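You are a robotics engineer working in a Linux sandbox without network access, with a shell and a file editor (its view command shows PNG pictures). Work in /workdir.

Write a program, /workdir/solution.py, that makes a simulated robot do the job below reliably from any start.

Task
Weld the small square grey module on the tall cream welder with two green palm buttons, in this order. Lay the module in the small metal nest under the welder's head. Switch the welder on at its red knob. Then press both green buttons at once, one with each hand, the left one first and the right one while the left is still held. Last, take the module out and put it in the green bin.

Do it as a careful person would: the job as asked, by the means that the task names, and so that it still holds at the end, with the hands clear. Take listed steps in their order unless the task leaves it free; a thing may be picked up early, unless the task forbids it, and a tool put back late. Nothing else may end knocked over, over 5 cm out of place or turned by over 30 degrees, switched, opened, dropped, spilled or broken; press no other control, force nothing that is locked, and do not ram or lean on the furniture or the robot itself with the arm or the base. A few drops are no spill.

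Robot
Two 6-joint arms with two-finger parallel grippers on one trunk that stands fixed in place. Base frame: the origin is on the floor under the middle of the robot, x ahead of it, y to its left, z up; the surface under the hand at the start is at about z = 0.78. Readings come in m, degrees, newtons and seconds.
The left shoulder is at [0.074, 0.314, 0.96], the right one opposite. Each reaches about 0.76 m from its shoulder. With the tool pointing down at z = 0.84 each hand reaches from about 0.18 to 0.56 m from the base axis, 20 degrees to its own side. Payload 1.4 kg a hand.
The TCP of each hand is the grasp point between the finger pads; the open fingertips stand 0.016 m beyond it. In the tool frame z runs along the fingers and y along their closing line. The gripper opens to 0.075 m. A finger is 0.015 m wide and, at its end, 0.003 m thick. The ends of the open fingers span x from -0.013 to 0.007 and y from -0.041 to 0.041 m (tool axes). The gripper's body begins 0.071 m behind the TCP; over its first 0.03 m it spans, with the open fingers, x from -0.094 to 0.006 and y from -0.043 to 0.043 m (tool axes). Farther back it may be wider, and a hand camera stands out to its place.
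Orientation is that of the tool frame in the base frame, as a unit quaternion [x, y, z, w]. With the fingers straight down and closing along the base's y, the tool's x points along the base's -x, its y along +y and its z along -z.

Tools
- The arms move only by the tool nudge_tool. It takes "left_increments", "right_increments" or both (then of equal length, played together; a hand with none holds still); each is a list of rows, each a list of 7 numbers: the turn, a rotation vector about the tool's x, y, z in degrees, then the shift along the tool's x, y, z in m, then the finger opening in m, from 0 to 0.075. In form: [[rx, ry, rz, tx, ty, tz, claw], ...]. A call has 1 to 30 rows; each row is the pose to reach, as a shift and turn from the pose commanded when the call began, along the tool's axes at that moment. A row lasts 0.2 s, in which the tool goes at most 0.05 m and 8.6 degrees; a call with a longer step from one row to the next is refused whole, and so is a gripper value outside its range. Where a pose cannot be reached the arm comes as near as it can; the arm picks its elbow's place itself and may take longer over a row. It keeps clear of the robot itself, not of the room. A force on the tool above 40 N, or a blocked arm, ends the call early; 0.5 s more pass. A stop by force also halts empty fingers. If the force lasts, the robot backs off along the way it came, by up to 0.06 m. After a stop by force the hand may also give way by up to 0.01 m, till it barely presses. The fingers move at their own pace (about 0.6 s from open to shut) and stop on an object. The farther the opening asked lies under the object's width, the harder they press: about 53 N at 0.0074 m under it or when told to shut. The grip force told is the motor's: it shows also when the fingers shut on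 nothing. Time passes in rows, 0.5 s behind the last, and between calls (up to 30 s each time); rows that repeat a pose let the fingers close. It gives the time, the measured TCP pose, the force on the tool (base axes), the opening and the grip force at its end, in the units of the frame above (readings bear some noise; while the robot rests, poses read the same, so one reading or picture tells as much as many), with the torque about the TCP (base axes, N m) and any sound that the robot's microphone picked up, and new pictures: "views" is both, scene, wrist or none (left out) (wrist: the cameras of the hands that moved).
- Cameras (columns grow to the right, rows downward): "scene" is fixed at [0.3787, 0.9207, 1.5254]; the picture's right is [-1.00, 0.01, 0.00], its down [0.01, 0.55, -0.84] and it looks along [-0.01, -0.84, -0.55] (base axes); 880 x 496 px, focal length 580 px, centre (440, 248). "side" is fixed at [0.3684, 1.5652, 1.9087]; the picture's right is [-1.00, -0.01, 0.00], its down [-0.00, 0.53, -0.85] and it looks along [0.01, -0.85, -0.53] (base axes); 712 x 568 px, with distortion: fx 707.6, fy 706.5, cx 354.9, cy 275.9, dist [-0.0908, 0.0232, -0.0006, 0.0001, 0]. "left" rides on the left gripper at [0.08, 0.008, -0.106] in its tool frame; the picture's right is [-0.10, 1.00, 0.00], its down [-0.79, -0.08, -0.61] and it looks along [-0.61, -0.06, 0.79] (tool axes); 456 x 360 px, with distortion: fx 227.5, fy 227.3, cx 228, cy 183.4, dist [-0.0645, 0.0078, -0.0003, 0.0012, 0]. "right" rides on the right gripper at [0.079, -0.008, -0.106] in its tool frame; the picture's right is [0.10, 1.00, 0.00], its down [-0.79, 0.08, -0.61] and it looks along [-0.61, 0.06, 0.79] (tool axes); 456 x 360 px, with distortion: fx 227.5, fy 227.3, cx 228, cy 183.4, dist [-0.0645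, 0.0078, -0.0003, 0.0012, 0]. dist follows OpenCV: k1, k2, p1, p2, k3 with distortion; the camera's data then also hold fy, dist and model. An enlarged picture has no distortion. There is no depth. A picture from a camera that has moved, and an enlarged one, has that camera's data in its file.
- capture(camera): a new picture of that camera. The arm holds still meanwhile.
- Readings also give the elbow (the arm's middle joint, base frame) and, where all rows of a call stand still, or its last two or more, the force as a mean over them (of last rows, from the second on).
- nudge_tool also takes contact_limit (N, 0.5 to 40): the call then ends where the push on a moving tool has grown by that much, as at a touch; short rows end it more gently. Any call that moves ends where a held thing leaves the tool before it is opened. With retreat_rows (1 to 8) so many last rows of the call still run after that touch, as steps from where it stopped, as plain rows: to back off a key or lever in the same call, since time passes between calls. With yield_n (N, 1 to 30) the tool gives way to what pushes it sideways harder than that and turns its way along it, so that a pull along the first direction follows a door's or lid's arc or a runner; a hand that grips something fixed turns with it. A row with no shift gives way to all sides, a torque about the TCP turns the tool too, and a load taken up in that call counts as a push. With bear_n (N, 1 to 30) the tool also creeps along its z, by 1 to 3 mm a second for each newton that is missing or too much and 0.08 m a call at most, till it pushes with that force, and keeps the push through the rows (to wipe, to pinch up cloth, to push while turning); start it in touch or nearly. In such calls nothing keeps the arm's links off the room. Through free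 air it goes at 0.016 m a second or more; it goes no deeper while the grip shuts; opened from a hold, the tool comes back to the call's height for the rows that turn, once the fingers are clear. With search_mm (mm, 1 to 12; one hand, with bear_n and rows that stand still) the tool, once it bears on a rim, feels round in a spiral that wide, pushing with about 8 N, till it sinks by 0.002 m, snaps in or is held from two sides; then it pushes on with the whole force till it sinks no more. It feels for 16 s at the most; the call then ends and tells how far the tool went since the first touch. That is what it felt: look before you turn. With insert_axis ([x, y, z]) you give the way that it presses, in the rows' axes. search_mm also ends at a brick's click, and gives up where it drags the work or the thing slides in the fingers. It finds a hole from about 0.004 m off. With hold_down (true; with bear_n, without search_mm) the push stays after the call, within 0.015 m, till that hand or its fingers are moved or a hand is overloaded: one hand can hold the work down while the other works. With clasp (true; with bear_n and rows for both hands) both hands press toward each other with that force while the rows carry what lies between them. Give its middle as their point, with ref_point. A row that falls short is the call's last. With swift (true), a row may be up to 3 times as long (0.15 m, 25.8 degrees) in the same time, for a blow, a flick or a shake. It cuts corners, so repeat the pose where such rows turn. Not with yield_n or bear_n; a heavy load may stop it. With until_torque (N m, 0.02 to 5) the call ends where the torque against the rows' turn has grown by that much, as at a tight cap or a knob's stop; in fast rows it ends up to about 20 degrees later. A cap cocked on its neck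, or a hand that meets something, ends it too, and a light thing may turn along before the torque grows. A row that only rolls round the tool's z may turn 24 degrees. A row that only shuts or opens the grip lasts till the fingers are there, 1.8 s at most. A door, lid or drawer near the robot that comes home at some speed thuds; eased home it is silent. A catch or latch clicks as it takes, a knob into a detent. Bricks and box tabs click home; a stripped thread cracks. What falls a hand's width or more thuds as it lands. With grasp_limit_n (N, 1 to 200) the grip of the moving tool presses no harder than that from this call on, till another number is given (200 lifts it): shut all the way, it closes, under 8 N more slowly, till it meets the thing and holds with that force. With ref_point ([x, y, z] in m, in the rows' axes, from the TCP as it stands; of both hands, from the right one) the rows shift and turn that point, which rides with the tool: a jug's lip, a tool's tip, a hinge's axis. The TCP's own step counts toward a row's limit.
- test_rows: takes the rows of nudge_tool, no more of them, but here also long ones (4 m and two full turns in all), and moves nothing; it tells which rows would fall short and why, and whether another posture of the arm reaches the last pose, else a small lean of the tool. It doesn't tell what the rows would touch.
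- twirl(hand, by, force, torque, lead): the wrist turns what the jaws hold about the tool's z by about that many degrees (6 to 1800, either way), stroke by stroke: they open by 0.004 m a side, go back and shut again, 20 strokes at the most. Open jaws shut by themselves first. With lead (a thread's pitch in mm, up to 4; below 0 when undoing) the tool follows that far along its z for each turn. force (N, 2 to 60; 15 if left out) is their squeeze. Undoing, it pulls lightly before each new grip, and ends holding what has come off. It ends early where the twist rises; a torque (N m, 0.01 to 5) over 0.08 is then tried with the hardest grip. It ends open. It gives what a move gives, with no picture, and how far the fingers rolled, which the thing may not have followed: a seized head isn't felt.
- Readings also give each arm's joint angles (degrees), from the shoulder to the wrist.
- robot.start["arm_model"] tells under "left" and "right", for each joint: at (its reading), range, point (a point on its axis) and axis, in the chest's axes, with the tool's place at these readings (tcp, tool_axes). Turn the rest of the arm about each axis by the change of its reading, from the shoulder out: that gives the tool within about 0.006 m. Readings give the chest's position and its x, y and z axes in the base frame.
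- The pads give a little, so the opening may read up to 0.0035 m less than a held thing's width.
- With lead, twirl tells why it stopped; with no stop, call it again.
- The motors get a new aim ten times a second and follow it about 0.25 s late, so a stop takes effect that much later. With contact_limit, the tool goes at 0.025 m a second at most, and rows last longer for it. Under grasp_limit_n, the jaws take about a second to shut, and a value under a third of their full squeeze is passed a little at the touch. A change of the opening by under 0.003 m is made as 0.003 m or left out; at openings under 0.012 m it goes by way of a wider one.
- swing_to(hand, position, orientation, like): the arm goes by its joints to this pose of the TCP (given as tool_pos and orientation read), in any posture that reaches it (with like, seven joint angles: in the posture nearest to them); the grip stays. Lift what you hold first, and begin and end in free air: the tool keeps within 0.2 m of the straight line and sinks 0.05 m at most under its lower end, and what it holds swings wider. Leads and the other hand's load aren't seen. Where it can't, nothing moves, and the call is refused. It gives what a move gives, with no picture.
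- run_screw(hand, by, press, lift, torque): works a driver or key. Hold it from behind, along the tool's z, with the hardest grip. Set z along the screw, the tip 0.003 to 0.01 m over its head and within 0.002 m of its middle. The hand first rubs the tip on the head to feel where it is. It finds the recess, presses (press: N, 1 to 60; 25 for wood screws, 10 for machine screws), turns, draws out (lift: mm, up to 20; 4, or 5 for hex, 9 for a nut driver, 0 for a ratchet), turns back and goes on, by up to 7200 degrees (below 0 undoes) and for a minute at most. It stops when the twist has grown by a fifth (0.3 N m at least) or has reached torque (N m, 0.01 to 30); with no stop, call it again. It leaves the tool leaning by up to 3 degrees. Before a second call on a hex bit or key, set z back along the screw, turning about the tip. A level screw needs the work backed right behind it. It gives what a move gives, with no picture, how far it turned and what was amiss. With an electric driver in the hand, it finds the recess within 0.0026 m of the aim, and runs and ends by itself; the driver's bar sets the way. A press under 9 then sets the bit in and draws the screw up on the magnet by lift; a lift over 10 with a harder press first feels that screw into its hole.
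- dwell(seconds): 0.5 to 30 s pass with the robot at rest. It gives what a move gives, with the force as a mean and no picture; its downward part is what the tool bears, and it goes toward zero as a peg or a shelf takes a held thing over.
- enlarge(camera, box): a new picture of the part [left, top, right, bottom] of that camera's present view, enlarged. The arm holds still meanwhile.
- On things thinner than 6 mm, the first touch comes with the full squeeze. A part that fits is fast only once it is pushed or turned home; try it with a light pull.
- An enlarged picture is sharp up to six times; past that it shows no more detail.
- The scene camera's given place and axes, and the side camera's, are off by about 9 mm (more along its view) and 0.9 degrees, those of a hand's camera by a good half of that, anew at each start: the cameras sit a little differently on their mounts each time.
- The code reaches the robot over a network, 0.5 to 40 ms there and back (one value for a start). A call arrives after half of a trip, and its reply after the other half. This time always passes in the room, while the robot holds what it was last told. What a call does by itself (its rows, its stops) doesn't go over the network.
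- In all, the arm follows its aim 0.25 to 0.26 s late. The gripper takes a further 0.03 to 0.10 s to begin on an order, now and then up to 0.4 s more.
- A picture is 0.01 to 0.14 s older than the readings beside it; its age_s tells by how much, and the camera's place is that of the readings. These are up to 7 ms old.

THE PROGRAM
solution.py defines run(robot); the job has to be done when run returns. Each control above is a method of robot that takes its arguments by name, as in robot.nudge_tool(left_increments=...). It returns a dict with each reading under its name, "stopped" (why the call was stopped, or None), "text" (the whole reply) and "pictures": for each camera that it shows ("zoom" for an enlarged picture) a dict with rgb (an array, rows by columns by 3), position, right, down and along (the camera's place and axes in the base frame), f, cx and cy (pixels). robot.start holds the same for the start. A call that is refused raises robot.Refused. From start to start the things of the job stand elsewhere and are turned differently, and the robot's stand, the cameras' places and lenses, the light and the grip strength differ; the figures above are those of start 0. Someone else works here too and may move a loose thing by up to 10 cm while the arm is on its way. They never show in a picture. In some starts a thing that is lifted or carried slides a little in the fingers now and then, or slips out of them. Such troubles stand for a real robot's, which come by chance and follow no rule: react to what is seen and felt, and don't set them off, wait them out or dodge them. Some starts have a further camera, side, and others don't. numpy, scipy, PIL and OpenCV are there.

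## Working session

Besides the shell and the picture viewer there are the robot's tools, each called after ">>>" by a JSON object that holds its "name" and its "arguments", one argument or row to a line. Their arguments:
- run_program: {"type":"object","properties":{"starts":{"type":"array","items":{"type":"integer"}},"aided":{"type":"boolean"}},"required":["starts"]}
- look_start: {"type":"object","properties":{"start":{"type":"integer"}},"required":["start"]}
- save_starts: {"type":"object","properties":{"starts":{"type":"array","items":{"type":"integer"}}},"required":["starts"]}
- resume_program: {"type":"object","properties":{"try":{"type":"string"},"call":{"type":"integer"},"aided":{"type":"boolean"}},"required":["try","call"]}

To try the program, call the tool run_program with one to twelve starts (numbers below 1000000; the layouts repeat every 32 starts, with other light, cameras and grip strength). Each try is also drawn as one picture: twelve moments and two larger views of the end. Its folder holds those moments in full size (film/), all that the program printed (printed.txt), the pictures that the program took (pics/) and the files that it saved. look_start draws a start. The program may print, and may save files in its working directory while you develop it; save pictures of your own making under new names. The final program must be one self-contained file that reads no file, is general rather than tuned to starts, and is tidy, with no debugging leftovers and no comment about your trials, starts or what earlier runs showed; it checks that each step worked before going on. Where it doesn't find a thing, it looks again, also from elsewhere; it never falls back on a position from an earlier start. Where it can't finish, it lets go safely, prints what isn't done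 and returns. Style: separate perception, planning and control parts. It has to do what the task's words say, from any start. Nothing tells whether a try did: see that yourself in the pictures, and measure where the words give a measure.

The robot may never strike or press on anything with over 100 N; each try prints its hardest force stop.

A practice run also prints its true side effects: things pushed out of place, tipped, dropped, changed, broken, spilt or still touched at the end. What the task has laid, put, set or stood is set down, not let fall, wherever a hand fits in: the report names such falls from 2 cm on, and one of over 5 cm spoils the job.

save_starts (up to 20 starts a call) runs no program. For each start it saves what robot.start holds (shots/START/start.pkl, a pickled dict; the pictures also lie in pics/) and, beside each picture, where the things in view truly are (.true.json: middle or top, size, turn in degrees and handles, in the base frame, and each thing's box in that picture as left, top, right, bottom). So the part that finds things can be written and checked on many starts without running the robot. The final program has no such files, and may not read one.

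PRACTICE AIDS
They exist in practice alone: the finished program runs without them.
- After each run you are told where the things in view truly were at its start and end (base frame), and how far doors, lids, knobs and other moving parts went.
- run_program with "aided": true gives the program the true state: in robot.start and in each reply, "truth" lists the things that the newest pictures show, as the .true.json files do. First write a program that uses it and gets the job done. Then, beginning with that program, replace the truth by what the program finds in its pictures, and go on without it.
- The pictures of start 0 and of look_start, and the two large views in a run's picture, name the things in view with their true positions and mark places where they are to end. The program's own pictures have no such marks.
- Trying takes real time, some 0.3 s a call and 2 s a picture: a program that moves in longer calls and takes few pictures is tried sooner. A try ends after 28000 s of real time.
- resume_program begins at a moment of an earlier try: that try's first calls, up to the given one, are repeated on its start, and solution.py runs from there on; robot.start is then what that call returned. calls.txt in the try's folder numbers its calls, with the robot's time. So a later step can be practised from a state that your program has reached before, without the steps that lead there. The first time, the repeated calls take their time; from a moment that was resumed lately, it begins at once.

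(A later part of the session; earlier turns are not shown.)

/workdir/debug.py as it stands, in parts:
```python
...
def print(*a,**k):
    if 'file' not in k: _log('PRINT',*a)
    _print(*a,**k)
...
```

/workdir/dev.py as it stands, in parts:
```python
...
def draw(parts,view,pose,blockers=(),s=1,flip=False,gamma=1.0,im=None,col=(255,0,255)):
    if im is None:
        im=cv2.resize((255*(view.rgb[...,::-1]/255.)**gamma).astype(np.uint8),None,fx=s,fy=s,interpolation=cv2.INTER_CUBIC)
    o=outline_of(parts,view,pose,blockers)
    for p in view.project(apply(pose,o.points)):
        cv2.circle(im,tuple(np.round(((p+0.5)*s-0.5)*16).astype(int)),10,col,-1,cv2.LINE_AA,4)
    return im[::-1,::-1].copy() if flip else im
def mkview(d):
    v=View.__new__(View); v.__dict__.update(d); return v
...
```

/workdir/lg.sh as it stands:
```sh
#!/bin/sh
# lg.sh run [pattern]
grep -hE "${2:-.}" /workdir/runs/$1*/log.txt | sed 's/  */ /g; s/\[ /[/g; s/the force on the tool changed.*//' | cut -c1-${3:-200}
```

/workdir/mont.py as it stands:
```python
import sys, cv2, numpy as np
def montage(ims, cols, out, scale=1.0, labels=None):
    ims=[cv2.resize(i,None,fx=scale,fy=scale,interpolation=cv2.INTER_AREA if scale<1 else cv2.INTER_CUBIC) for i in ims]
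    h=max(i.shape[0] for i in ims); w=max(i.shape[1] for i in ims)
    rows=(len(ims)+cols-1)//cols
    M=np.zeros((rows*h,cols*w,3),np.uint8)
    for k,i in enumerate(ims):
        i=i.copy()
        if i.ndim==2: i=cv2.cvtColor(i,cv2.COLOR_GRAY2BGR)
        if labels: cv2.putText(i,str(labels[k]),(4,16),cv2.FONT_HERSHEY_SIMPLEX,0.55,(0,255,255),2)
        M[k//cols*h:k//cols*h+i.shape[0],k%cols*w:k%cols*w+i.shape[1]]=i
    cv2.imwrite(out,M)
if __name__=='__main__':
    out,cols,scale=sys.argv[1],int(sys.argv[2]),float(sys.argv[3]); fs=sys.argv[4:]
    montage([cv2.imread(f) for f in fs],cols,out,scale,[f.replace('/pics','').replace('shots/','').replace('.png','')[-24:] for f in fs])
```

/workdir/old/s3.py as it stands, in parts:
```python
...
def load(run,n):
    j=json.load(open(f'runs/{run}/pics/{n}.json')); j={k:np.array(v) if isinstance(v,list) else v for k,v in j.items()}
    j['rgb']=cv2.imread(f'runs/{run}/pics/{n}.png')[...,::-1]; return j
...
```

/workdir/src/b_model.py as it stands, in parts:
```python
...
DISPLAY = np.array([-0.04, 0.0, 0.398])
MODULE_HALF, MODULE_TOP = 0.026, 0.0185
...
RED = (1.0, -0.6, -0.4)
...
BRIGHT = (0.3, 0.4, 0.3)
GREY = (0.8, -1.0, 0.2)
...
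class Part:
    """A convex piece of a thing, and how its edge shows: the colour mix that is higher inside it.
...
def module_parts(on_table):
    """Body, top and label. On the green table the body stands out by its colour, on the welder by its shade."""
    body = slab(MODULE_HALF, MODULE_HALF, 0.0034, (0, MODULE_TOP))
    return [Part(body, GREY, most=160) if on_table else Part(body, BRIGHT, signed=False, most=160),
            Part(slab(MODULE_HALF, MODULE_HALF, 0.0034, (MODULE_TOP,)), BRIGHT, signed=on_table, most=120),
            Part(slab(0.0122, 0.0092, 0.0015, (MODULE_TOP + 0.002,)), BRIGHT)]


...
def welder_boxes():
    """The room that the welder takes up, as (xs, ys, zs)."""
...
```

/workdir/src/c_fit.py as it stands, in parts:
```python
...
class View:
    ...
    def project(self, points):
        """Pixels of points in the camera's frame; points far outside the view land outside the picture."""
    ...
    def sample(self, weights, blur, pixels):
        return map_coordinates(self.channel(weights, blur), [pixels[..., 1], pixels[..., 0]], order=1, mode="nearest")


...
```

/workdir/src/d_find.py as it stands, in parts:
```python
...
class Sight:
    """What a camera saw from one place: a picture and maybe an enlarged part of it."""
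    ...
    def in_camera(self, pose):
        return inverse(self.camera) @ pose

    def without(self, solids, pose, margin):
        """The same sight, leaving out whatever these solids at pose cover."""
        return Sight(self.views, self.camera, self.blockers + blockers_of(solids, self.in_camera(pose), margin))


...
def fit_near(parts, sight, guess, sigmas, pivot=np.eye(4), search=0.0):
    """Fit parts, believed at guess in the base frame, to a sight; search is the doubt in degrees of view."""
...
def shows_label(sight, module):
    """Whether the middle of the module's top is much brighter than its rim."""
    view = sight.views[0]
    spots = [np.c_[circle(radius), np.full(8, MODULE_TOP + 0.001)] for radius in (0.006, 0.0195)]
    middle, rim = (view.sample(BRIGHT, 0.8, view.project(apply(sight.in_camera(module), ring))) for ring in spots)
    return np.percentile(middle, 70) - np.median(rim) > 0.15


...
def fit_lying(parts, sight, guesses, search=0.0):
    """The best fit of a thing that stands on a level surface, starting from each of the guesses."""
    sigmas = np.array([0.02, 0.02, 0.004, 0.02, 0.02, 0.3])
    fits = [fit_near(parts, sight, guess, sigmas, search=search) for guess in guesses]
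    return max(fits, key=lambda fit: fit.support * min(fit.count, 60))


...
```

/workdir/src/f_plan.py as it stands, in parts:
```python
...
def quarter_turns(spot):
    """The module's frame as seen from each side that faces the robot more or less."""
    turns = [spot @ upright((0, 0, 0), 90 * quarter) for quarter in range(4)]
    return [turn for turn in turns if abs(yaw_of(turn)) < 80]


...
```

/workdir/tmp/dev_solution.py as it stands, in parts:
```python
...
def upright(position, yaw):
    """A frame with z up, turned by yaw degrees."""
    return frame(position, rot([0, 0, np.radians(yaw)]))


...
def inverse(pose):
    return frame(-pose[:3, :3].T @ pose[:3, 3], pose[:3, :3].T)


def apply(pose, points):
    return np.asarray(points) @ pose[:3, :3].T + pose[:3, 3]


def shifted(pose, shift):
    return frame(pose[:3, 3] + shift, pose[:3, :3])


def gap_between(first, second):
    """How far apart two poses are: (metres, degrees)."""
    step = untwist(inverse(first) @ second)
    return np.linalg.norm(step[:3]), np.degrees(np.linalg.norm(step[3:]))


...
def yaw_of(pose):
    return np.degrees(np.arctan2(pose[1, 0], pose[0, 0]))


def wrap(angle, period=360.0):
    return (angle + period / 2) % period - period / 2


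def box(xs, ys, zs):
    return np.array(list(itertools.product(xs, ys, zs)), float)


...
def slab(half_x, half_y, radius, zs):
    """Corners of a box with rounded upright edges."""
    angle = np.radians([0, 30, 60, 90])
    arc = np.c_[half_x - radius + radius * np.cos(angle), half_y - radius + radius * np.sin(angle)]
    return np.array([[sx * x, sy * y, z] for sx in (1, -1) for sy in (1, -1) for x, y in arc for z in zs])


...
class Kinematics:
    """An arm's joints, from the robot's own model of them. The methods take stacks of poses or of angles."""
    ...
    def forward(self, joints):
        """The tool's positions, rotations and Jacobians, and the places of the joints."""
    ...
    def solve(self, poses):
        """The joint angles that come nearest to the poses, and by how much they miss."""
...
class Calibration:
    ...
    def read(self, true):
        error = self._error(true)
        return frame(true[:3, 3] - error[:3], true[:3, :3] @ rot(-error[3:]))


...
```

```bash
cd /workdir && cat > t15.py <<'EOF'
from dev import *
ims=[]
for p in sorted(glob.glob('runs/02[1-9]*/fits.pkl')):
    for f in pickle.load(open(p,'rb')):
        if f['name']!='fit_welder': continue
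        W=f['scene']['welder']; c=apply(inverse(W),f['camera'][:3,3])
        if c[0]>-0.26 and c[2]>0.13 and abs(c[1])<.03 and f['camera'][2,2]>0.3:
            s=Sight([mkview(d) for d in f['views']],f['camera'],f['blockers']); v=s.views[0]
            pose=s.in_camera(f['fit'])
            patch = DISPLAY + box((0,), np.linspace(-0.02, 0.02, 21), np.linspace(-0.012, 0.012, 13))
            a,b=(v.sample(RED,0.8,v.project(apply(pose,q))) for q in (patch,patch-[0,0,.06]))
            on=f['truth']['ultrasonic welder power switch']['now']
            print(p[5:16],f['n'],round(on,1),np.percentile(a,[15,50,85]).round(2),np.median(b).round(2))
            px=v.project(apply(pose,patch)); im=v.rgb[...,::-1].copy()
            if p>'runs/026':
                x,y=px.mean(0).astype(int); cv2.rectangle(im,tuple(px.min(0).astype(int).tolist()),tuple(px.max(0).astype(int).tolist()),(255,0,255),1)
                ims.append(im[::-1,::-1][:,100:356])
montage(ims,6,'tmp/a.png',1.0)
EOF
python3 t15.py
```

```text
021_start3/ 20 -0.0 [0.14 0.3  0.34] 0.15
021_start3/ 21 90.0 [0.65 0.91 1.17] 0.16
024_start0/ 20 -0.0 [0.05 0.33 0.47] 0.02
024_start0/ 21 90.0 [0.14 0.6  0.87] 0.02
024_start23 17 -0.0 [0.12 0.29 0.41] 0.12
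024_start23 18 90.0 [0.49 0.92 1.2 ] 0.12
024_start4/ 24 -0.0 [0.07 0.34 0.43] 0.0
024_start4/ 25 90.0 [0.49 0.75 1.03] 0.01
024_start8/ 26 -0.0 [0.01 0.3  0.39] 0.0
024_start8/ 27 90.0 [0.05 0.7  1.02] 0.0
025_start14 48 -0.0 [0.05 0.13 0.22] 0.06
025_start14 49 90.0 [0.08 0.76 1.01] 0.05
025_start29 20 -0.0 [0.   0.27 0.42] -0.01
025_start29 21 90.0 [0.33 0.7  0.94] -0.01
025_start8/ 30 -0.0 [0.02 0.35 0.45] 0.0
025_start8/ 31 90.0 [0.08 0.71 0.96] 0.0
026_start12 24 -0.0 [0.05 0.32 0.5 ] 0.03
026_start14 23 -0.0 [0.05 0.19 0.3 ] 0.05
026_start14 24 90.0 [0.09 0.75 1.01] 0.05
026_start17 18 -0.0 [0.07 0.24 0.34] 0.07
026_start17 19 90.0 [0.39 0.71 0.97] 0.07
026_start20 20 -0.0 [0.09 0.32 0.42] 0.08
026_start20 21 90.0 [0.53 0.8  1.12] 0.08
026_start23 18 -0.0 [0.12 0.28 0.37] 0.12
026_start23 19 90.0 [0.37 0.91 1.19] 0.12
026_start8/ 31 -0.0 [0.01 0.32 0.41] 0.0
026_start8/ 32 90.0 [0.03 0.67 0.98] 0.01
```

View /workdir/tmp/a.png

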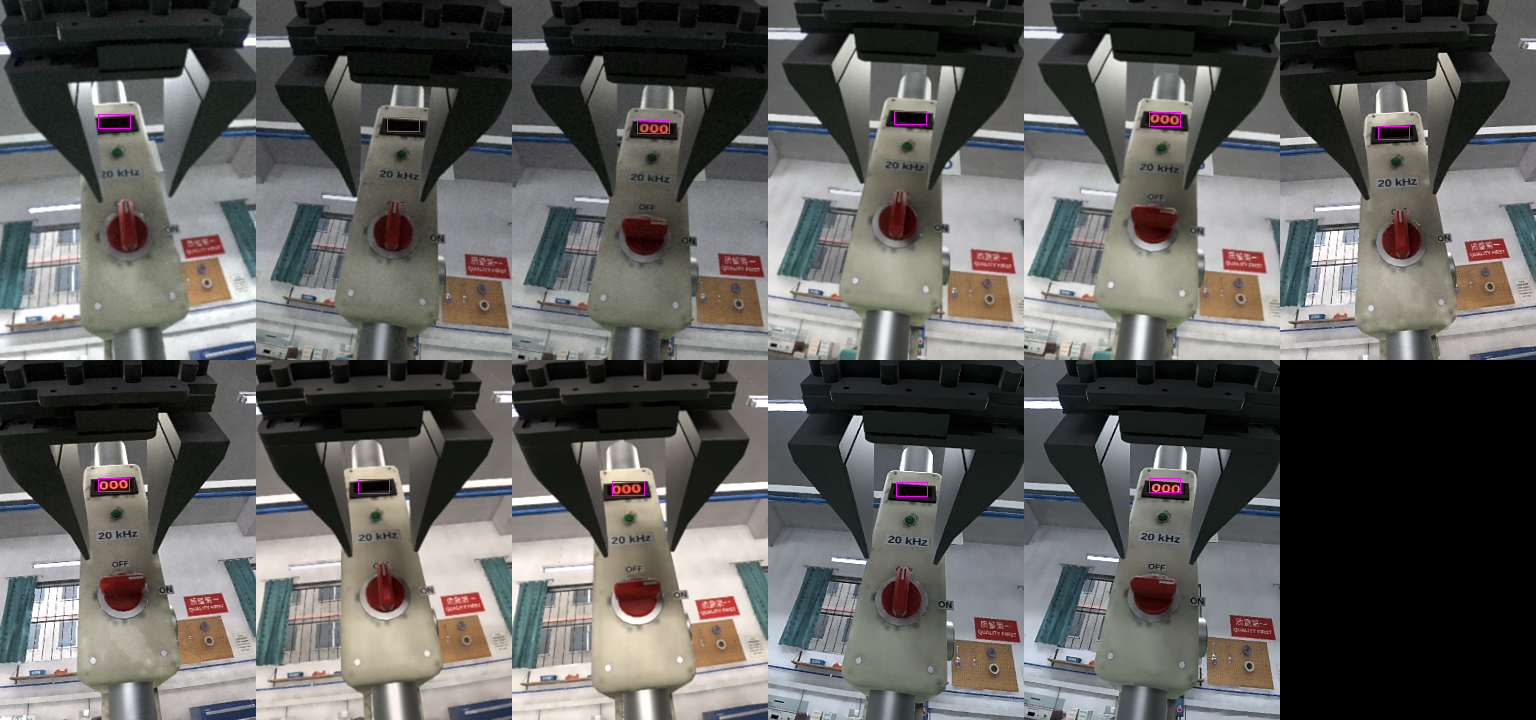

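```bash
cd /workdir && sed -i 's/v.sample(RED,0.8/v.sample((2,-1,0),0.8/' t15.py && python3 t15.py | awk '{print $3, $(NF-1), $NF}' | tr -d ']' | awk '{printf "%s:%.2f ", $1, $2-$3}'; echo; grep -h fit_welder runs/026*/log.txt | awk '{for(i=1;i<=NF;i++) if($i=="sup") print $(i+1)}' | sort -n | head -30 | tr '\n' ' '; python3 mont.py tmp/a.png 1 1.0 runs/026_start14/f016* runs/026_start14/f014*
```

```text
-0.0:-0.94 90.0:1.52 -0.0:-0.54 90.0:1.23 -0.0:-0.94 90.0:1.21 -0.0:-0.95 90.0:1.50 -0.0:-0.15 90.0:4.71 -0.0:4.57 90.0:1.33 -0.0:4.73 90.0:1.39 -0.0:-0.41 90.0:1.29 -0.0:-0.02 -0.0:0.02 90.0:1.32 -0.0:4.92 90.0:1.07 -0.0:-1.03 90.0:1.28 -0.0:-0.84 90.0:1.18 -0.0:0.04 90.0:1.25 
0.00 0.00 0.00 0.00 0.00 0.00 0.38 0.39 0.39 0.41 0.46 0.46 0.54 0.56 0.56 0.57 0.57 0.57 0.58 0.58 0.59 0.60 0.60 0.61 0.61 0.61 0.62 0.63 0.64 0.65 
```

View /workdir/tmp/a.png

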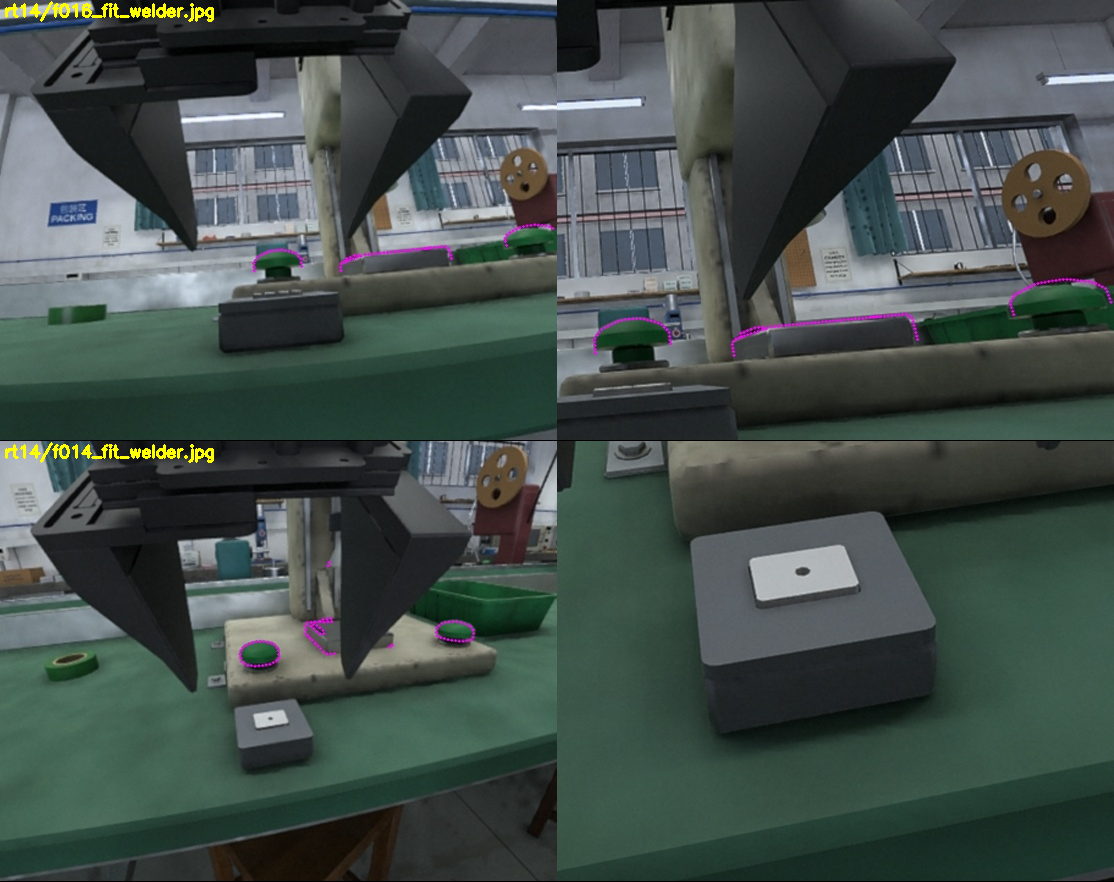

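```bash
cd /workdir && cat > t16.py <<'EOF'
from dev import *
def lows():
  for p in sorted(glob.glob('runs/02[4-9]*/fits.pkl')+glob.glob('runs/03*/fits.pkl')):
    for f in pickle.load(open(p,'rb')):
        if f['name']!='fit_welder' or f['scene']['module'] is None: continue
        W=f['scene']['welder']; c=apply(inverse(W),f['camera'][:3,3]); T=f['truth']['switch module']; N=np.array(f['truth']['ultrasonic welder nest']['top'])
        tr=np.r_[T['centre'][:2],T['foot_top_z'][0]]-N
        if c[2]<0.045 and np.linalg.norm(apply(inverse(W),f['scene']['module'][:3,3])-tr)<0.1 and T['tilt']<1 and len(f['blockers'])<=4:
            f['run']=p[5:16]; f['tr']=upright(tr,T['yaw']); f['c']=c; yield f
if __name__=='__main__':
  ims=[]
  for f in lows():
    W=f['scene']['welder']; cam=W@inverse(f['fit'])@f['camera']
    s=Sight([mkview(f['views'][0])],cam,f['blockers'][:3]); M=f['scene']['module']; on=f['tr'][2,3]<-0.03
    if len(f['blockers'])==4 and np.linalg.norm(apply(inverse(W),M[:3,3])-f['tr'][:3,3])>0.02: continue
    s=s.without([box(*b) for b in welder_boxes()],W,-0.002)
    fit=fit_lying(module_parts(on),s,[M,M@upright((0,0,0),90)],3); L=inverse(W)@fit.pose
    print(f['run'],f['n'],'table' if on else 'nest ',(f['c']*1e3).round(),f's {fit.support:.2f} n {fit.count}','err',((L[:3,3]-f['tr'][:3,3])*1e3).round(1),round(wrap(yaw_of(L)-yaw_of(f['tr']),90),1),shows_label(s,fit.pose))
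EOF
python3 t16.py
```

```text
024_start0/ 16 table [-284.   95.  -25.] s 0.46 n 156 err [-21.9   4.    3.3] -1.1 True
024_start0/ 28 nest  [-238.   11.    1.] s 0.85 n 79 err [-6.4  3.6  0.4] 6.8 False
024_start23 13 table [-305.  111.  -29.] s 0.40 n 177 err [-7.8  3.5  1.8] 0.2 False
024_start23 23 nest  [-230.    6.   -3.] s 0.70 n 71 err [-13.1   2.8  -0.7] 1.2 False
024_start4/ 12 table [-125.  282.   13.] s 0.75 n 209 err [ 0.2 -2.1 -1.1] 0.2 True
024_start4/ 16 table [-124.  283.   12.] s 0.74 n 212 err [ 0.1 -1.2 -1. ] 0.1 True
024_start4/ 20 table [-277.   88.  -22.] s 0.57 n 189 err [1.  0.5 0.1] -1.0 False
024_start4/ 30 nest  [-227.    7.    6.] s 0.76 n 87 err [-10.1   4.5   0.4] 8.4 False
024_start8/ 16 table [-270.   45.  -22.] s 0.40 n 211 err [-4.2 -4.7  3.8] 2.0 False
024_start8/ 19 table [-268.   48.  -22.] s 0.41 n 207 err [-4.  -1.2  2.6] 1.6 False
024_start8/ 22 table [-268.   45.  -23.] s 0.25 n 198 err [ 5.2 -2.3 -0.2] 2.8 False
025_start14 20 table [-278.  121.  -24.] s 0.55 n 187 err [-0.9 -1.   1.4] -3.0 False
025_start14 24 nest  [-232.   -1.    2.] s 0.75 n 79 err [-5.3 -1.3  1.8] -0.5 False
025_start14 27 nest  [-233.   -6.    2.] s 0.82 n 77 err [-4.8  0.5  1.8] -0.6 False
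025_start14 30 nest  [-233.   -8.    3.] s 0.86 n 78 err [-3.6  0.5  1.9] -0.4 False
025_start14 33 nest  [-232.   -5.    3.] s 0.85 n 79 err [-6.1  1.1  1.9] 0.3 False
025_start14 36 nest  [-232.   -8.    2.] s 0.84 n 75 err [0.8 1.4 1.1] 2.6 False
025_start14 39 nest  [-231.   -5.    3.] s 0.82 n 79 err [-6.8  1.7  1.6] 1.6 False
025_start14 42 nest  [-231.   -5.    2.] s 0.81 n 80 err [-6.   1.   1.8] -0.0 False
025_start14 45 nest  [-232.   -5.    3.] s 0.84 n 80 err [-5.4  3.4  1.9] 8.4 False
025_start29 12 table [-159.  266.   17.] s 0.81 n 227 err [-0.  -3.   0.1] 1.0 True
025_start29 16 table [-267.   83.  -18.] s 0.55 n 201 err [-1.  -0.1  1.9] 0.3 True
025_start29 26 nest  [-220.    2.   11.] s 0.72 n 97 err [-8.7  1.5  0.5] -1.0 False
025_start8/ 26 table [-271.   83.  -23.] s 0.31 n 163 err [ 3.5 -2.2 -0. ] 1.9 False
025_start8/ 36 nest  [-224.    4.    3.] s 0.76 n 83 err [-7.4 -2.7  1.7] -0.6 False
025_start8/ 49 table [-286. -223.   33.] s 0.95 n 201 err [1.9 1.1 2.6] -0.2 True
025_start8/ 54 table [-269. -246.   33.] s 0.94 n 207 err [2.4 0.6 1.1] 0.0 True
025_start8/ 59 table [-271. -244.   13.] s 0.88 n 199 err [1.7 0.3 0.7] 0.1 True
025_start8/ 64 table [-271. -242.   13.] s 0.85 n 200 err [1.3 0.2 0.3] 0.7 True
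025_start8/ 69 table [-264. -241.   10.] s 0.82 n 200 err [1.  0.4 0.7] -0.1 True
025_start8/ 74 table [-270. -244.   11.] s 0.84 n 203 err [0.9 0.1 0.4] -0.1 True
026_start12 17 table [-278.   96.  -20.] s 0.41 n 190 err [-1.1 -0.2  2.8] 2.6 False
026_start12 21 nest  [-231.    7.    5.] s 0.72 n 80 err [-4.3  0.3  2.1] -0.5 False
026_start14 16 table [-279.  124.  -22.] s 0.54 n 179 err [ 2.5 -1.4  1.6] -3.6 False
026_start14 19 table [-277.  123.  -20.] s 0.57 n 191 err [1.4 0.8 1.9] 0.7 False
026_start14 29 nest  [-228.   -3.    3.] s 0.76 n 79 err [-3.6  0.   1.8] -1.8 False
026_start14 32 table [-273. -163.   11.] s 0.70 n 203 err [0.5 0.9 2.8] 0.6 True
026_start17 14 table [-281.   13.  -24.] s 0.37 n 194 err [-2.1 -0.1  1.3] -1.3 False
026_start17 24 nest  [-231.   -7.   -3.] s 0.91 n 75 err [ 1.7 -0.   1.4] -0.5 False
026_start17 27 table [-263. -243.   43.] s 0.87 n 201 err [ 1.4 -0.3  1.4] 0.7 True
026_start17 31 table [-265. -240.   42.] s 0.86 n 203 err [ 1.1 -0.1  0.8] 0.2 True
026_start20 16 table [-289.  124.  -26.] s 0.57 n 168 err [-0.7 -1.2  1.8] -1.2 False
026_start20 26 nest  [-233.   -5.    1.] s 0.88 n 80 err [-9.7 -3.8  0.4] -8.0 False
026_start23 14 table [-307.  109.  -28.] s 0.40 n 173 err [-6.8 -0.4  1.9] 0.8 False
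026_start23 24 nest  [-233.    4.   -1.] s 0.72 n 85 err [-25.5  -2.4  -1.7] -0.1 False
026_start8/ 24 table [-274.  202.  -21.] s 0.44 n 199 err [-3.4 -0.4  1.4] -0.5 False
026_start8/ 28 nest  [-225.    6.    7.] s 0.79 n 84 err [-6.7  0.2  1.8] -0.6 False
026_start8/ 37 nest  [-226.   -2.    6.] s 0.80 n 84 err [-7.1  0.1  1.9] -2.3 False
026_start8/ 40 table [-268. -161.   11.] s 0.75 n 195 err [0.1 1.2 2.3] -0.2 True
026_start8/ 56 table [-270. -242.   12.] s 0.79 n 200 err [0.3 0.5 0.7] 0.0 True
```

```bash
cd /workdir && cat > t17.py <<'EOF'
from t16 import *
ims=[]
body = slab(MODULE_HALF, MODULE_HALF, 0.0034, (0, MODULE_TOP))
P=[Part(body, GREY, most=160, only=lambda s:s[:,2]<0.012)]
for f in lows():
    W=f['scene']['welder']; cam=W@inverse(f['fit'])@f['camera']
    if f['c'][2]>0 or f['tr'][2,3]>-0.03: continue
    s=Sight([mkview(f['views'][0])],cam,f['blockers'][:3]); M=f['scene']['module']
    txt=''
    for sh in ((0,0,0),(0.03,0,0),(-.03,0,0),(0,.02,0),(0,0.06,0)):
        fit=fit_near(P,s,shifted(M,sh),np.array([.006,.006,.003,.015,.015,.015]),search=3); L=inverse(W)@fit.pose
        if not any(sh):
            txt+=f"s {fit.support:.2f} n {fit.count} err {((L[:3,3]-f['tr'][:3,3])*1e3).round(1)} {wrap(yaw_of(L)-yaw_of(f['tr']),90):.1f}"
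            px=s.views[0].project(apply(s.in_camera(M),[0,0,0])).astype(int)
            ims.append(draw(P,s.views[0],s.in_camera(fit.pose),s.blockers,s=2,gamma=.7)[max(0,2*px[1]-70):2*px[1]+110,2*px[0]-150:2*px[0]+150][::-1,::-1])
        else: txt+=f" | {fit.support:.2f} {gap_between(fit.pose,shifted(M,sh))[0]*1e3:.0f}"
    print(f['run'],f['n'],txt)
montage(ims,5,'tmp/a.png',1.0)
EOF
python3 t17.py
```

```text
024_start0/ 16 s 0.74 n 47 err [ 1.3 -2.6  0.4] 0.5 | 0.68 3 | 0.52 4 | 0.44 1 | 0.00 13
024_start23 13 s 0.77 n 47 err [0.6 0.4 0.5] -0.3 | 0.75 5 | 0.58 7 | 0.48 2 | 0.00 10
024_start4/ 20 s 0.62 n 50 err [ 0.7  0.8 -0.2] -0.3 | 0.00 7 | 0.45 8 | 0.00 9 | 0.00 15
024_start8/ 16 s 0.60 n 55 err [ 1.6 -4.   2.3] 0.6 | 0.64 5 | 0.00 3 | 0.00 3 | 0.00 7
024_start8/ 19 s 0.71 n 55 err [ 1.8 -3.1  1.3] 0.4 | 0.69 5 | 0.00 2 | 0.00 2 | 0.00 8
024_start8/ 22 s 0.71 n 55 err [ 2.5 -2.4  0.3] 0.3 | 0.60 5 | 0.00 1 | 0.00 1 | 0.00 9
025_start14 20 s 0.68 n 50 err [2.3 1.  0.6] -0.8 | 0.00 6 | 0.00 9 | 0.00 3 | 0.00 13
025_start29 16 s 0.54 n 54 err [1.5 0.1 0.9] -0.2 | 0.00 8 | 0.00 7 | 0.00 3 | 0.00 11
025_start8/ 26 s 0.69 n 55 err [ 0.5 -2.1  0.5] -0.3 | 0.51 5 | 0.00 1 | 0.00 4 | 0.00 7
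026_start12 17 s 0.56 n 50 err [ 2.3 -2.1  1.7] -0.3 | 0.48 4 | 0.00 8 | 0.00 2 | 0.00 8
026_start14 16 s 0.56 n 50 err [ 2.5 -0.   1.4] 0.1 | 0.00 5 | 0.00 9 | 0.00 4 | 0.00 13
026_start14 19 s 0.67 n 51 err [3.4 1.1 1.1] -0.0 | 0.51 7 | 0.00 8 | 0.00 2 | 0.00 13
026_start17 14 s 0.48 n 52 err [ 2.3 -1.5  0.4] 0.8 | 0.00 5 | 0.38 6 | 0.00 1 | 0.00 5
026_start20 16 s 0.65 n 46 err [ 0.7 -0.4  1.3] 0.0 | 0.60 5 | 0.00 9 | 0.00 2 | 0.00 7
026_start23 14 s 0.78 n 45 err [0.9 0.3 0.7] -0.3 | 0.77 5 | 0.53 6 | 0.46 1 | 0.00 2
026_start8/ 24 s 0.82 n 55 err [0.6 0.3 0.5] 0.5 | 0.75 5 | 0.00 7 | 0.00 1 | 0.00 7
```

View /workdir/tmp/a.png

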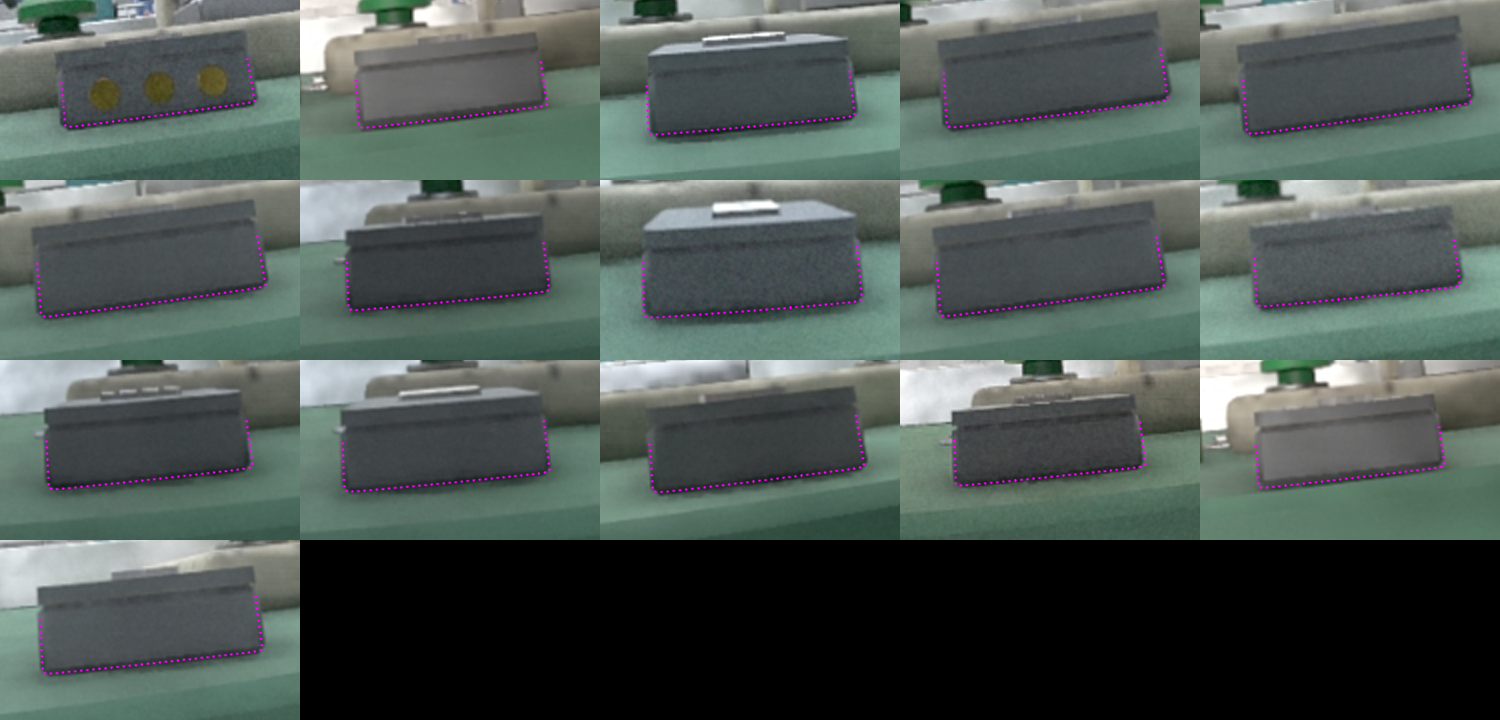

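```bash
cd /workdir && python3 - <<'EOF'
s=open('t17.py').read()
s=s.replace("P=[Part(body, GREY, most=160, only=lambda s:s[:,2]<0.012)]","low=slab(.0255,.0255,.0034,(0,.013)); P=[Part(low, GREY, most=160, only=lambda s:s[:,2]<0.009,hides=False),Part(body,BRIGHT,signed=False,most=160,only=lambda s:s[:,2]>0.013,hides=False)]")
s=s.replace("fit=fit_near(P,s,shifted(M,sh),np.array([.006,.006,.003,.015,.015,.015]),search=3)","fit=fit_near(P,s,shifted(M,sh),np.array([.004,.004,.003,.015,.015,.015]),search=2)")
open('t17.py','w').write(s)
EOF
python3 t17.py
```

```text
024_start0/ 16 s 0.73 n 83 err [-2.6 -1.9  1.1] 0.5 | 0.32 3 | 0.22 1 | 0.27 2 | 0.13 5
024_start23 13 s 0.81 n 83 err [-3.3  0.2  1.3] -0.3 | 0.77 5 | 0.37 4 | 0.51 2 | 0.33 2
024_start4/ 20 s 0.52 n 87 err [ 0.6  0.2 -2.8] -0.3 | 0.39 5 | 0.35 2 | 0.24 3 | 0.19 2
024_start8/ 16 s 0.77 n 96 err [-1.5 -3.9  3.3] 0.6 | 0.43 6 | 0.39 4 | 0.41 3 | 0.17 6
024_start8/ 19 s 0.66 n 97 err [-1.1 -3.   2.3] 0.4 | 0.76 5 | 0.36 4 | 0.24 2 | 0.13 5
024_start8/ 22 s 0.60 n 96 err [-0.2 -2.2  1.3] 0.3 | 0.38 2 | 0.42 4 | 0.26 1 | 0.17 5
025_start14 20 s 0.71 n 85 err [1.5 0.8 0.1] -0.8 | 0.37 4 | 0.32 1 | 0.25 1 | 0.34 2
025_start29 16 s 0.52 n 96 err [-0.8  0.2  2. ] -0.2 | 0.20 2 | 0.27 1 | 0.28 2 | 0.21 5
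025_start8/ 26 s 0.62 n 96 err [-1.9 -2.   1.3] -0.3 | 0.73 6 | 0.39 1 | 0.23 1 | 0.58 6
026_start12 17 s 0.58 n 85 err [ 1.8 -1.6  1.4] -0.4 | 0.39 2 | 0.30 2 | 0.37 2 | 0.20 5
026_start14 16 s 0.46 n 87 err [ 2.1  0.4 -0.4] 0.1 | 0.33 4 | 0.31 1 | 0.31 0 | 0.34 1
026_start14 19 s 0.74 n 89 err [-0.   0.6  2.1] -0.0 | 0.39 6 | 0.29 2 | 0.40 3 | 0.34 2
026_start17 14 s 0.68 n 92 err [ 0.2 -1.2  1. ] 0.8 | 0.39 1 | 0.27 3 | 0.26 4 | 0.30 5
026_start20 16 s 0.84 n 80 err [1.  0.  0.7] 0.0 | 0.45 4 | 0.31 1 | 0.37 1 | 0.35 3
026_start23 14 s 0.82 n 80 err [-1.3  0.2  1.1] -0.3 | 0.75 5 | 0.37 2 | 0.53 2 | 0.30 1
026_start8/ 24 s 0.83 n 94 err [-1.4  0.4  1. ] 0.5 | 0.49 2 | 0.38 4 | 0.46 1 | 0.25 5
```

```bash
cd /workdir && cat > t17.py <<'EOF'
from t16 import *
def val(sight,module):
    view=sight.views[0]; ys=np.linspace(-0.019, 0.019, 7)
    face, table = (view.sample(GREY, 2.0, view.project(apply(sight.in_camera(module), box((-MODULE_HALF,), ys, (z,))))) for z in (0.007,-0.007))
    return np.min(face-table)
for f in lows():
    W=f['scene']['welder']; cam=W@inverse(f['fit'])@f['camera']
    if f['c'][2]>0 or f['tr'][2,3]>-0.03: continue
    M=min(quarter_turns(f['scene']['module']),key=lambda t:abs(yaw_of(t)))
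    s=Sight([mkview(f['views'][0])],cam); s0=Sight(s.views,f['camera'])
    print(f['run'],f['n'],f'{val(s0,M):.2f}',[f'{val(s,shifted(M,sh)):.2f}' for sh in ((0,0,0),(0.03,0,0),(-.03,0,0),(0,.015,0),(0,-.015,0),(0,0.06,0))])
EOF
python3 t17.py
```

```text
024_start0/ 16 0.28 ['0.22', '0.16', '0.13', '0.17', '0.18', '0.06']
024_start23 13 0.31 ['0.32', '0.29', '0.17', '0.13', '0.13', '-0.18']
024_start4/ 20 0.18 ['0.18', '0.03', '0.11', '0.03', '0.03', '-0.01']
024_start8/ 16 0.28 ['0.28', '0.18', '0.13', '0.10', '0.13', '0.09']
024_start8/ 19 0.28 ['0.25', '0.16', '0.16', '0.08', '0.12', '0.05']
024_start8/ 22 0.28 ['0.22', '0.16', '0.16', '0.08', '0.10', '0.03']
025_start14 20 0.19 ['0.24', '0.17', '0.15', '0.06', '0.07', '0.06']
025_start29 16 0.16 ['0.19', '0.05', '0.08', '0.01', '0.02', '-0.00']
025_start8/ 26 0.30 ['0.26', '0.17', '0.14', '0.12', '0.13', '0.07']
026_start12 17 0.27 ['0.26', '0.17', '0.12', '0.08', '0.08', '0.05']
026_start14 16 0.19 ['0.26', '0.17', '0.10', '0.10', '0.08', '0.08']
026_start14 19 0.19 ['0.24', '0.15', '0.10', '0.07', '0.05', '0.06']
026_start17 14 0.22 ['0.22', '0.14', '0.14', '0.07', '0.07', '0.07']
026_start20 16 0.16 ['0.25', '0.15', '0.12', '0.10', '0.09', '0.08']
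026_start23 14 0.30 ['0.32', '0.29', '0.17', '0.12', '0.12', '-0.09']
026_start8/ 24 0.29 ['0.24', '0.15', '0.12', '0.06', '0.09', '0.04']
```

```bash
cd /workdir && ./lg.sh 026_start8 . 150 | grep -B3 -A12 'Trying' | grep -v 'fit_welder\|opening\|STOPPED'; ./lg.sh 026_start17 . 150 | grep -B3 -A5 'Trying'| grep -v 'fit_welder\|opening\|STOPPED'
```

```text
[45 56] reach<draw_back left read+ [-2.1 -0.6 34.4] miss [-2.3 0.1 -1.6]
[46 59] PRINT Trying again: the module slipped out of the fingers.
[50 64] visit<inspect_module left read+ [-45.3 0.4 32.8] miss [2.5 0.2 0.6]
[53 65] f15 fit_module sup 0.38 n 528 at [-138.6 165.3 -42.9] -5.2 tilt 0.8 err [-1.6 -16.7 2.1] 1.8 true [-137. 182. -45.] -7.0 tilt 0
[53 65] f16 fit_module sup 0.43 n 423 at [-137.6 165.6 -43.6] -6.4 tilt 0.5 err [-0.6 -16.4 1.4] 0.6 true [-137. 182. -45.] -7.0 tilt 0
[54 67] visit<inspect_module left read+ [40.2 -3.8 59.5] miss [1.3 -0.7 1.9]
[57 68] f18 fit_module sup 0.35 n 527 at [-137.5 165.2 -44. ] -6.6 tilt 0.6 err [-0.5 -16.8 1. ] 0.4 true [-137. 182. -45.] -7.0 tilt 0
[57 68] f19 fit_module sup 0.36 n 417 at [-137.3 165.3 -44.3] -6.7 tilt 0.4 err [-0.3 -16.7 0.7] 0.3 true [-137. 182. -45.] -7.0 tilt 0
[58 70] visit<survey_at left read+ [-96.9 4.3 36.6] miss [1. -1.1 2.1]
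[60 71] f21 fit_module sup 0.97 n 122 at [-136.8 182.1 -42.2] -6.8 tilt 0.3 err [0.2 0.1 2.8] 0.2 true [-137. 182. -45.] -7.0 tilt 0
--
[209 283] reach<draw_back right read+ [-1.4 -0.6 36.1] miss [-1.4 -0.2 0.1]
[210 285] PRINT Trying again: the module slipped out of the fingers.
[214 290] visit<inspect_module right read+ [-44.7 -7.3 -12. ] miss [-0.6 0.2 7. ]
[217 291] f43 fit_module sup 0.12 n 533 at [-32.8 -249.5 -45.5] -1.3 tilt 0.3 err [25.2 -45.5 -0.5] -1.3 true [-58. -204. -45.] 0.0 tilt 0
[217 291] f44 fit_module sup 0.00 n 0 at [-7.4 -244.9 -62.8] -4.6 tilt 2.6 err [50.6 -40.9 -17.8] -4.6 true [-58. -204. -45.] 0.0 tilt 0
[218 294] visit<inspect_module right read+ [-31.8 62.5 15. ] miss [-0.1 0.9 3.5]
[221 294] f46 fit_module sup 0.16 n 496 at [-35.2 -220.9 -50.9] -0.1 tilt 0.2 err [22.8 -16.9 -5.9] -0.1 true [-58. -204. -45.] 0.0 tilt 0
[221 294] f47 fit_module sup 0.20 n 402 at [-38.2 -206.7 -47.7] -4.2 tilt 0.6 err [19.8 -2.7 -2.7] -4.2 true [-58. -204. -45.] 0.0 tilt 0
[222 297] visit<survey_at right read+ [-21.5 -73.7 69.6] miss [-0.2 -1.2 -1.7]
[224 298] f49 fit_module sup 0.86 n 132 at [-57.7 -203.7 -43.1] 0.2 tilt 0.3 err [0.3 0.3 1.9] 0.2 true [-58. -204. -45.] 0.0 tilt 0
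[165 229] feel right short 0.6 miss [-0.2 -0.5 0.6] rot [0. 0.2 0. ] TRUE [-127. -235. -45.] yaw -1 tilt 0
[167 232] PRINT Trying again: the module slipped out of the fingers.
[171 236] visit<inspect_module right read+ [-46. -4.2 30.4] miss [-1.7 -1.4 -3.5]
[174 238] f30 fit_module sup 0.94 n 505 at [-127.1 -234.8 -43.8] -0.6 tilt 0.5 err [1.9 0.2 1.2] 0.4 true [-129. -235. -45.] -1.0 tilt 0
[174 238] PLAN right tilt 36 yaw -1 -> [-29.7 -539.6 -41. ] -44 cost 1.3 edge -0.20599999999999996 room 42.0 15.7
```

```bash
cd /workdir && cat > t18.py <<'EOF'
from dev import *
def load(pat='runs/026*/moves.pkl'):
    for p in sorted(glob.glob(pat)):
        moves,plays,arms=pickle.load(open(p,'rb'))
        for side in arms:
            arm=Kinematics.__new__(Kinematics); arm.__dict__.update(arms[side]); seq=[]
            for pl in plays:
                if pl['side']!=side: continue
                (q0,q1,qa),miss=arm.solve([pl['r0'],pl['read'],pl['real']]); path=arm.solve(pl['aims'])[0]
                seq.append(dict(pl,q0=q0,q1=q1,qa=qa,path=path,ok=miss.max()<.001,J=arm.forward(q1[None])[2][0]))
            yield p[5:-10],side,seq
if __name__=='__main__':
    D=list(load()); pickle.dump(D,open('tmp/D.pkl','wb'))
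    for run,side,seq in D:
        rows=[]
        for a,b in zip(seq,seq[1:]):
            free=lambda m:m['who'][1] in('move',) and m['ok'] and not m['stopped']
            if free(a) and free(b) and a['held']==b['held'] and np.abs(b['q1']-b['q0']).max()<np.radians(12):
                da=a['path'][-1]-a['path'][max(-3,-len(a['path']))]; db=b['q1']-b['q0']
                rev=(np.sign(da)*np.sign(db)<0)&(np.abs(da)>np.radians(.5))&(np.abs(db)>np.radians(.15))
                rows.append(np.where(rev,np.sign(db)*((b['qa']-b['q1'])-(a['qa']-a['q1']))/2,np.nan))
        R=np.degrees(np.array(rows).reshape(-1,6))
        print(run,side,' | '.join(' '.join(f'{v:.2f}' for v in R[:,j][~np.isnan(R[:,j])]) for j in range(1,4)))
EOF
python3 t18.py; python3 - <<'EOF'
import pickle,glob,numpy as np,collections
S=collections.defaultdict(list)
for p in glob.glob('/workdir/runs/026*/moves.pkl'):
    for m in pickle.load(open(p,'rb'))[0]: S[m['who']].append(m['miss'])
for k,v in S.items(): v=np.array(v); print(k,len(v),v.mean(0).round(1),v.std(0).round(1),np.linalg.norm(v,axis=1).max().round(1))
EOF
```

```text
026_start12 left  |  | 
026_start12 right  |  | 
026_start14 left  |  | 
026_start14 right  |  | 
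026_start17 left  |  | 
026_start17 right  |  | 
026_start20 left  |  | 
026_start20 right  |  | 
026_start23 left  |  | 
026_start23 right  |  | 
026_start8 left  |  | 
026_start8 right  |  | 
find_welder<run 12 [-0.6  0.2 -0.6] [0.6 0.5 0.5] 2.1
go<rest 50 [-0.2  0.1 -0.4] [1.  0.9 1.5] 4.1
visit<calibrate_camera 12 [-0.9 -0.2 -0. ] [1.2 1.1 0.9] 2.6
visit<face_welder 12 [-0.2  0.  -0.6] [1.3 1.1 1.7] 3.8
visit<survey_at 17 [ 0.1 -0.3  0.5] [1.2 1.  2. ] 5.0
visit<inspect_module 41 [0.1 0.3 0.8] [0.9 0.8 2.7] 7.0
go<take 26 [-0.4  0.3  0.7] [1.2 0.7 1.5] 4.4
reach<take 43 [ 0.1 -0.1  0.4] [1.  0.8 1.9] 4.8
reach<draw_back 60 [-0.5  0.1 -2.6] [1.7 1.  3.4] 11.7
go<put 20 [-0.  -0.   2.6] [1.1 1.1 1.9] 7.4
reach<set_down 36 [-0.  -0.1  0.7] [1.3 1.1 3. ] 10.4
draw_back<set_down 8 [ 0.5 -0.2 -0.5] [0.9 0.9 1.2] 3.6
go<switch_on 6 [-0.9 -0.6 -0. ] [0.8 0.8 1.3] 2.7
go<poise 16 [ 0.3 -0.2  2.3] [1.5 0.8 2.2] 7.6
reach<poise 38 [ 0.1 -0.1 -0.2] [1.9 0.9 3.5] 11.9
press_buttons<run 16 [-0.6 -0.5 -4.6] [1.6 0.9 1.5] 7.4
reach<turn_knob 6 [ 0.4 -0.2  0.5] [0.6 0.9 0.6] 2.1
reach<switch_on 5 [-0.3 -0.1  0.6] [0.4 1.1 2.4] 5.0
draw_back<take 5 [-0.5  0.1 -0. ] [0.4 0.6 0.9] 1.6
```

```bash
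cd /workdir && sed -i "s/m\['who'\]\[1\] in/m['who'][0] in/" t18.py && python3 t18.py; for s in 8 12 20; do ./lg.sh 026_start$s 'reach<poise|go<poise' 100; done | head -50
```

```text
026_start12 left  | 0.32 | 0.67 0.18 0.20 0.14 0.07
026_start12 right 0.59 | -0.71 -0.12 -0.17 -0.15 -0.16 | -0.07 0.17
026_start14 left 0.51 | 0.39 | 0.41 0.44
026_start14 right  | 0.55 -0.01 | 
026_start17 left  | 0.50 0.42 | 0.33 -0.22
026_start17 right 1.12 | 0.66 | 0.35 0.00 0.61
026_start20 left 0.54 | 0.42 0.51 -0.44 | 0.16 0.24 0.32 -0.37 0.33
026_start20 right  |  | 0.12
026_start23 left 0.55 | 0.32 0.09 0.37 | 0.09 0.32
026_start23 right 0.54 0.87 | -0.02 0.57 | -0.07 0.49
026_start8 left 0.28 0.54 |  | -0.12 0.26 -0.13
026_start8 right  | 0.60 | 0.03 0.65 0.39 0.23
[134 175] go<poise left read+ [284.5 -190.4 -93.3] miss [-1.8 -1.2 -0.7]
[139 183] reach<poise left read+ [9.9 -3.2 -49.4] miss [-2.1 1.3 -4.1]
[140 184] reach<poise left read+ [5.3 -2.7 7.1] miss [3.2 -1.2 3. ]
[141 185] reach<poise left read+ [-7.7 1.2 -5.2] miss [-4.5 -0.1 -2.2]
[142 186] reach<poise left read+ [8.5 -0.4 4.3] miss [4. -0.5 2.1]
[143 190] go<poise right read+ [277.5 366.4 -93.4] miss [0.5 -0.9 2.3]
[148 195] reach<poise right read+ [15.3 9.9 -41.1] miss [0.2 -0.3 0.8]
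[122 157] go<poise left read+ [323.6 -290.3 -92. ] miss [-0.3 0.2 1.5]
[127 162] reach<poise left read+ [19.4 -11. -41.1] miss [1.2 -2.7 0.8]
[128 163] reach<poise left read+ [-0.2 3.5 0. ] miss [1. 0.8 0.8]
[129 167] go<poise right read+ [323.3 265.5 -98.6] miss [-2.5 0.4 -2.1]
[134 175] reach<poise right read+ [21.9 6.1 -32.9] miss [3.2 0.2 3.4]
[135 176] reach<poise right read+ [-6.9 -1.7 -14.7] miss [-3.7 -1.5 -11.3]
[136 177] reach<poise right read+ [2.9 1.1 11.3] miss [-0.8 -0.4 0. ]
[156 199] go<poise left read+ [17.9 -8.9 4.6] miss [1.4 -1. 4.5]
[161 207] reach<poise left read+ [13.9 -2.7 -44.5] miss [-2.3 0.9 1.4]
[162 207] reach<poise left read+ [1.7 -0.4 -0.9] miss [-0.6 0.5 0.5]
[163 208] go<poise right read+ [18.2 5.3 -23.6] miss [3.8 1. 6.5]
[168 216] reach<poise right read+ [13.9 1.9 -42.8] miss [1.8 0.8 5.6]
[169 217] reach<poise right read+ [-3.4 -2.1 -12.8] miss [-1.6 -1.3 -7.2]
[170 218] reach<poise right read+ [2.3 1.3 14.1] miss [0.7 -0. 6.9]
[171 219] reach<poise right read+ [0. -0.6 -8.8] miss [0.7 -0.6 -1.9]
[189 239] go<poise left read+ [15.1 -7.3 -5.1] miss [0.1 -0.8 2.4]
[194 247] reach<poise left read+ [15.3 -4.4 -42.3] miss [-0.1 0.1 0.2]
[195 248] go<poise right read+ [15.5 7.6 -6.9] miss [2.7 1.5 6.1]
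[200 255] reach<poise right read+ [14.4 5. -40.9] miss [1.9 0.9 5.1]
[201 256] reach<poise right read+ [-4.7 -1.6 -11.1] miss [-2.8 -0.7 -6. ]
[202 257] reach<poise right read+ [1.7 0.2 5. ] miss [-1.1 -0.5 -1. ]
[106 136] go<poise left read+ [315.6 -186.1 -91.1] miss [-0.3 -0.2 0.8]
[111 142] reach<poise left read+ [16.9 -1.2 -41.1] miss [1.6 1.4 2.4]
[112 143] reach<poise left read+ [-4.3 -1. -6. ] miss [-2.6 0.3 -3.5]
[113 144] reach<poise left read+ [4. -0.7 3.7] miss [1.3 -0.3 0.2]
[114 148] go<poise right read+ [308.9 365.4 -94.7] miss [0.4 -1.4 1.9]
[119 156] reach<poise right read+ [18.7 10.4 -34.8] miss [-1.7 0.4 1.9]
[120 157] reach<poise right read+ [3.4 -0.7 0.7] miss [1.7 -0.3 2.6]
[121 158] reach<poise right read+ [-1.7 1.4 -6.2] miss [0. 1.1 -3.6]
[122 159] reach<poise right read+ [0.8 -2.2 1.1] miss [0.8 -1.1 -2.5]
```

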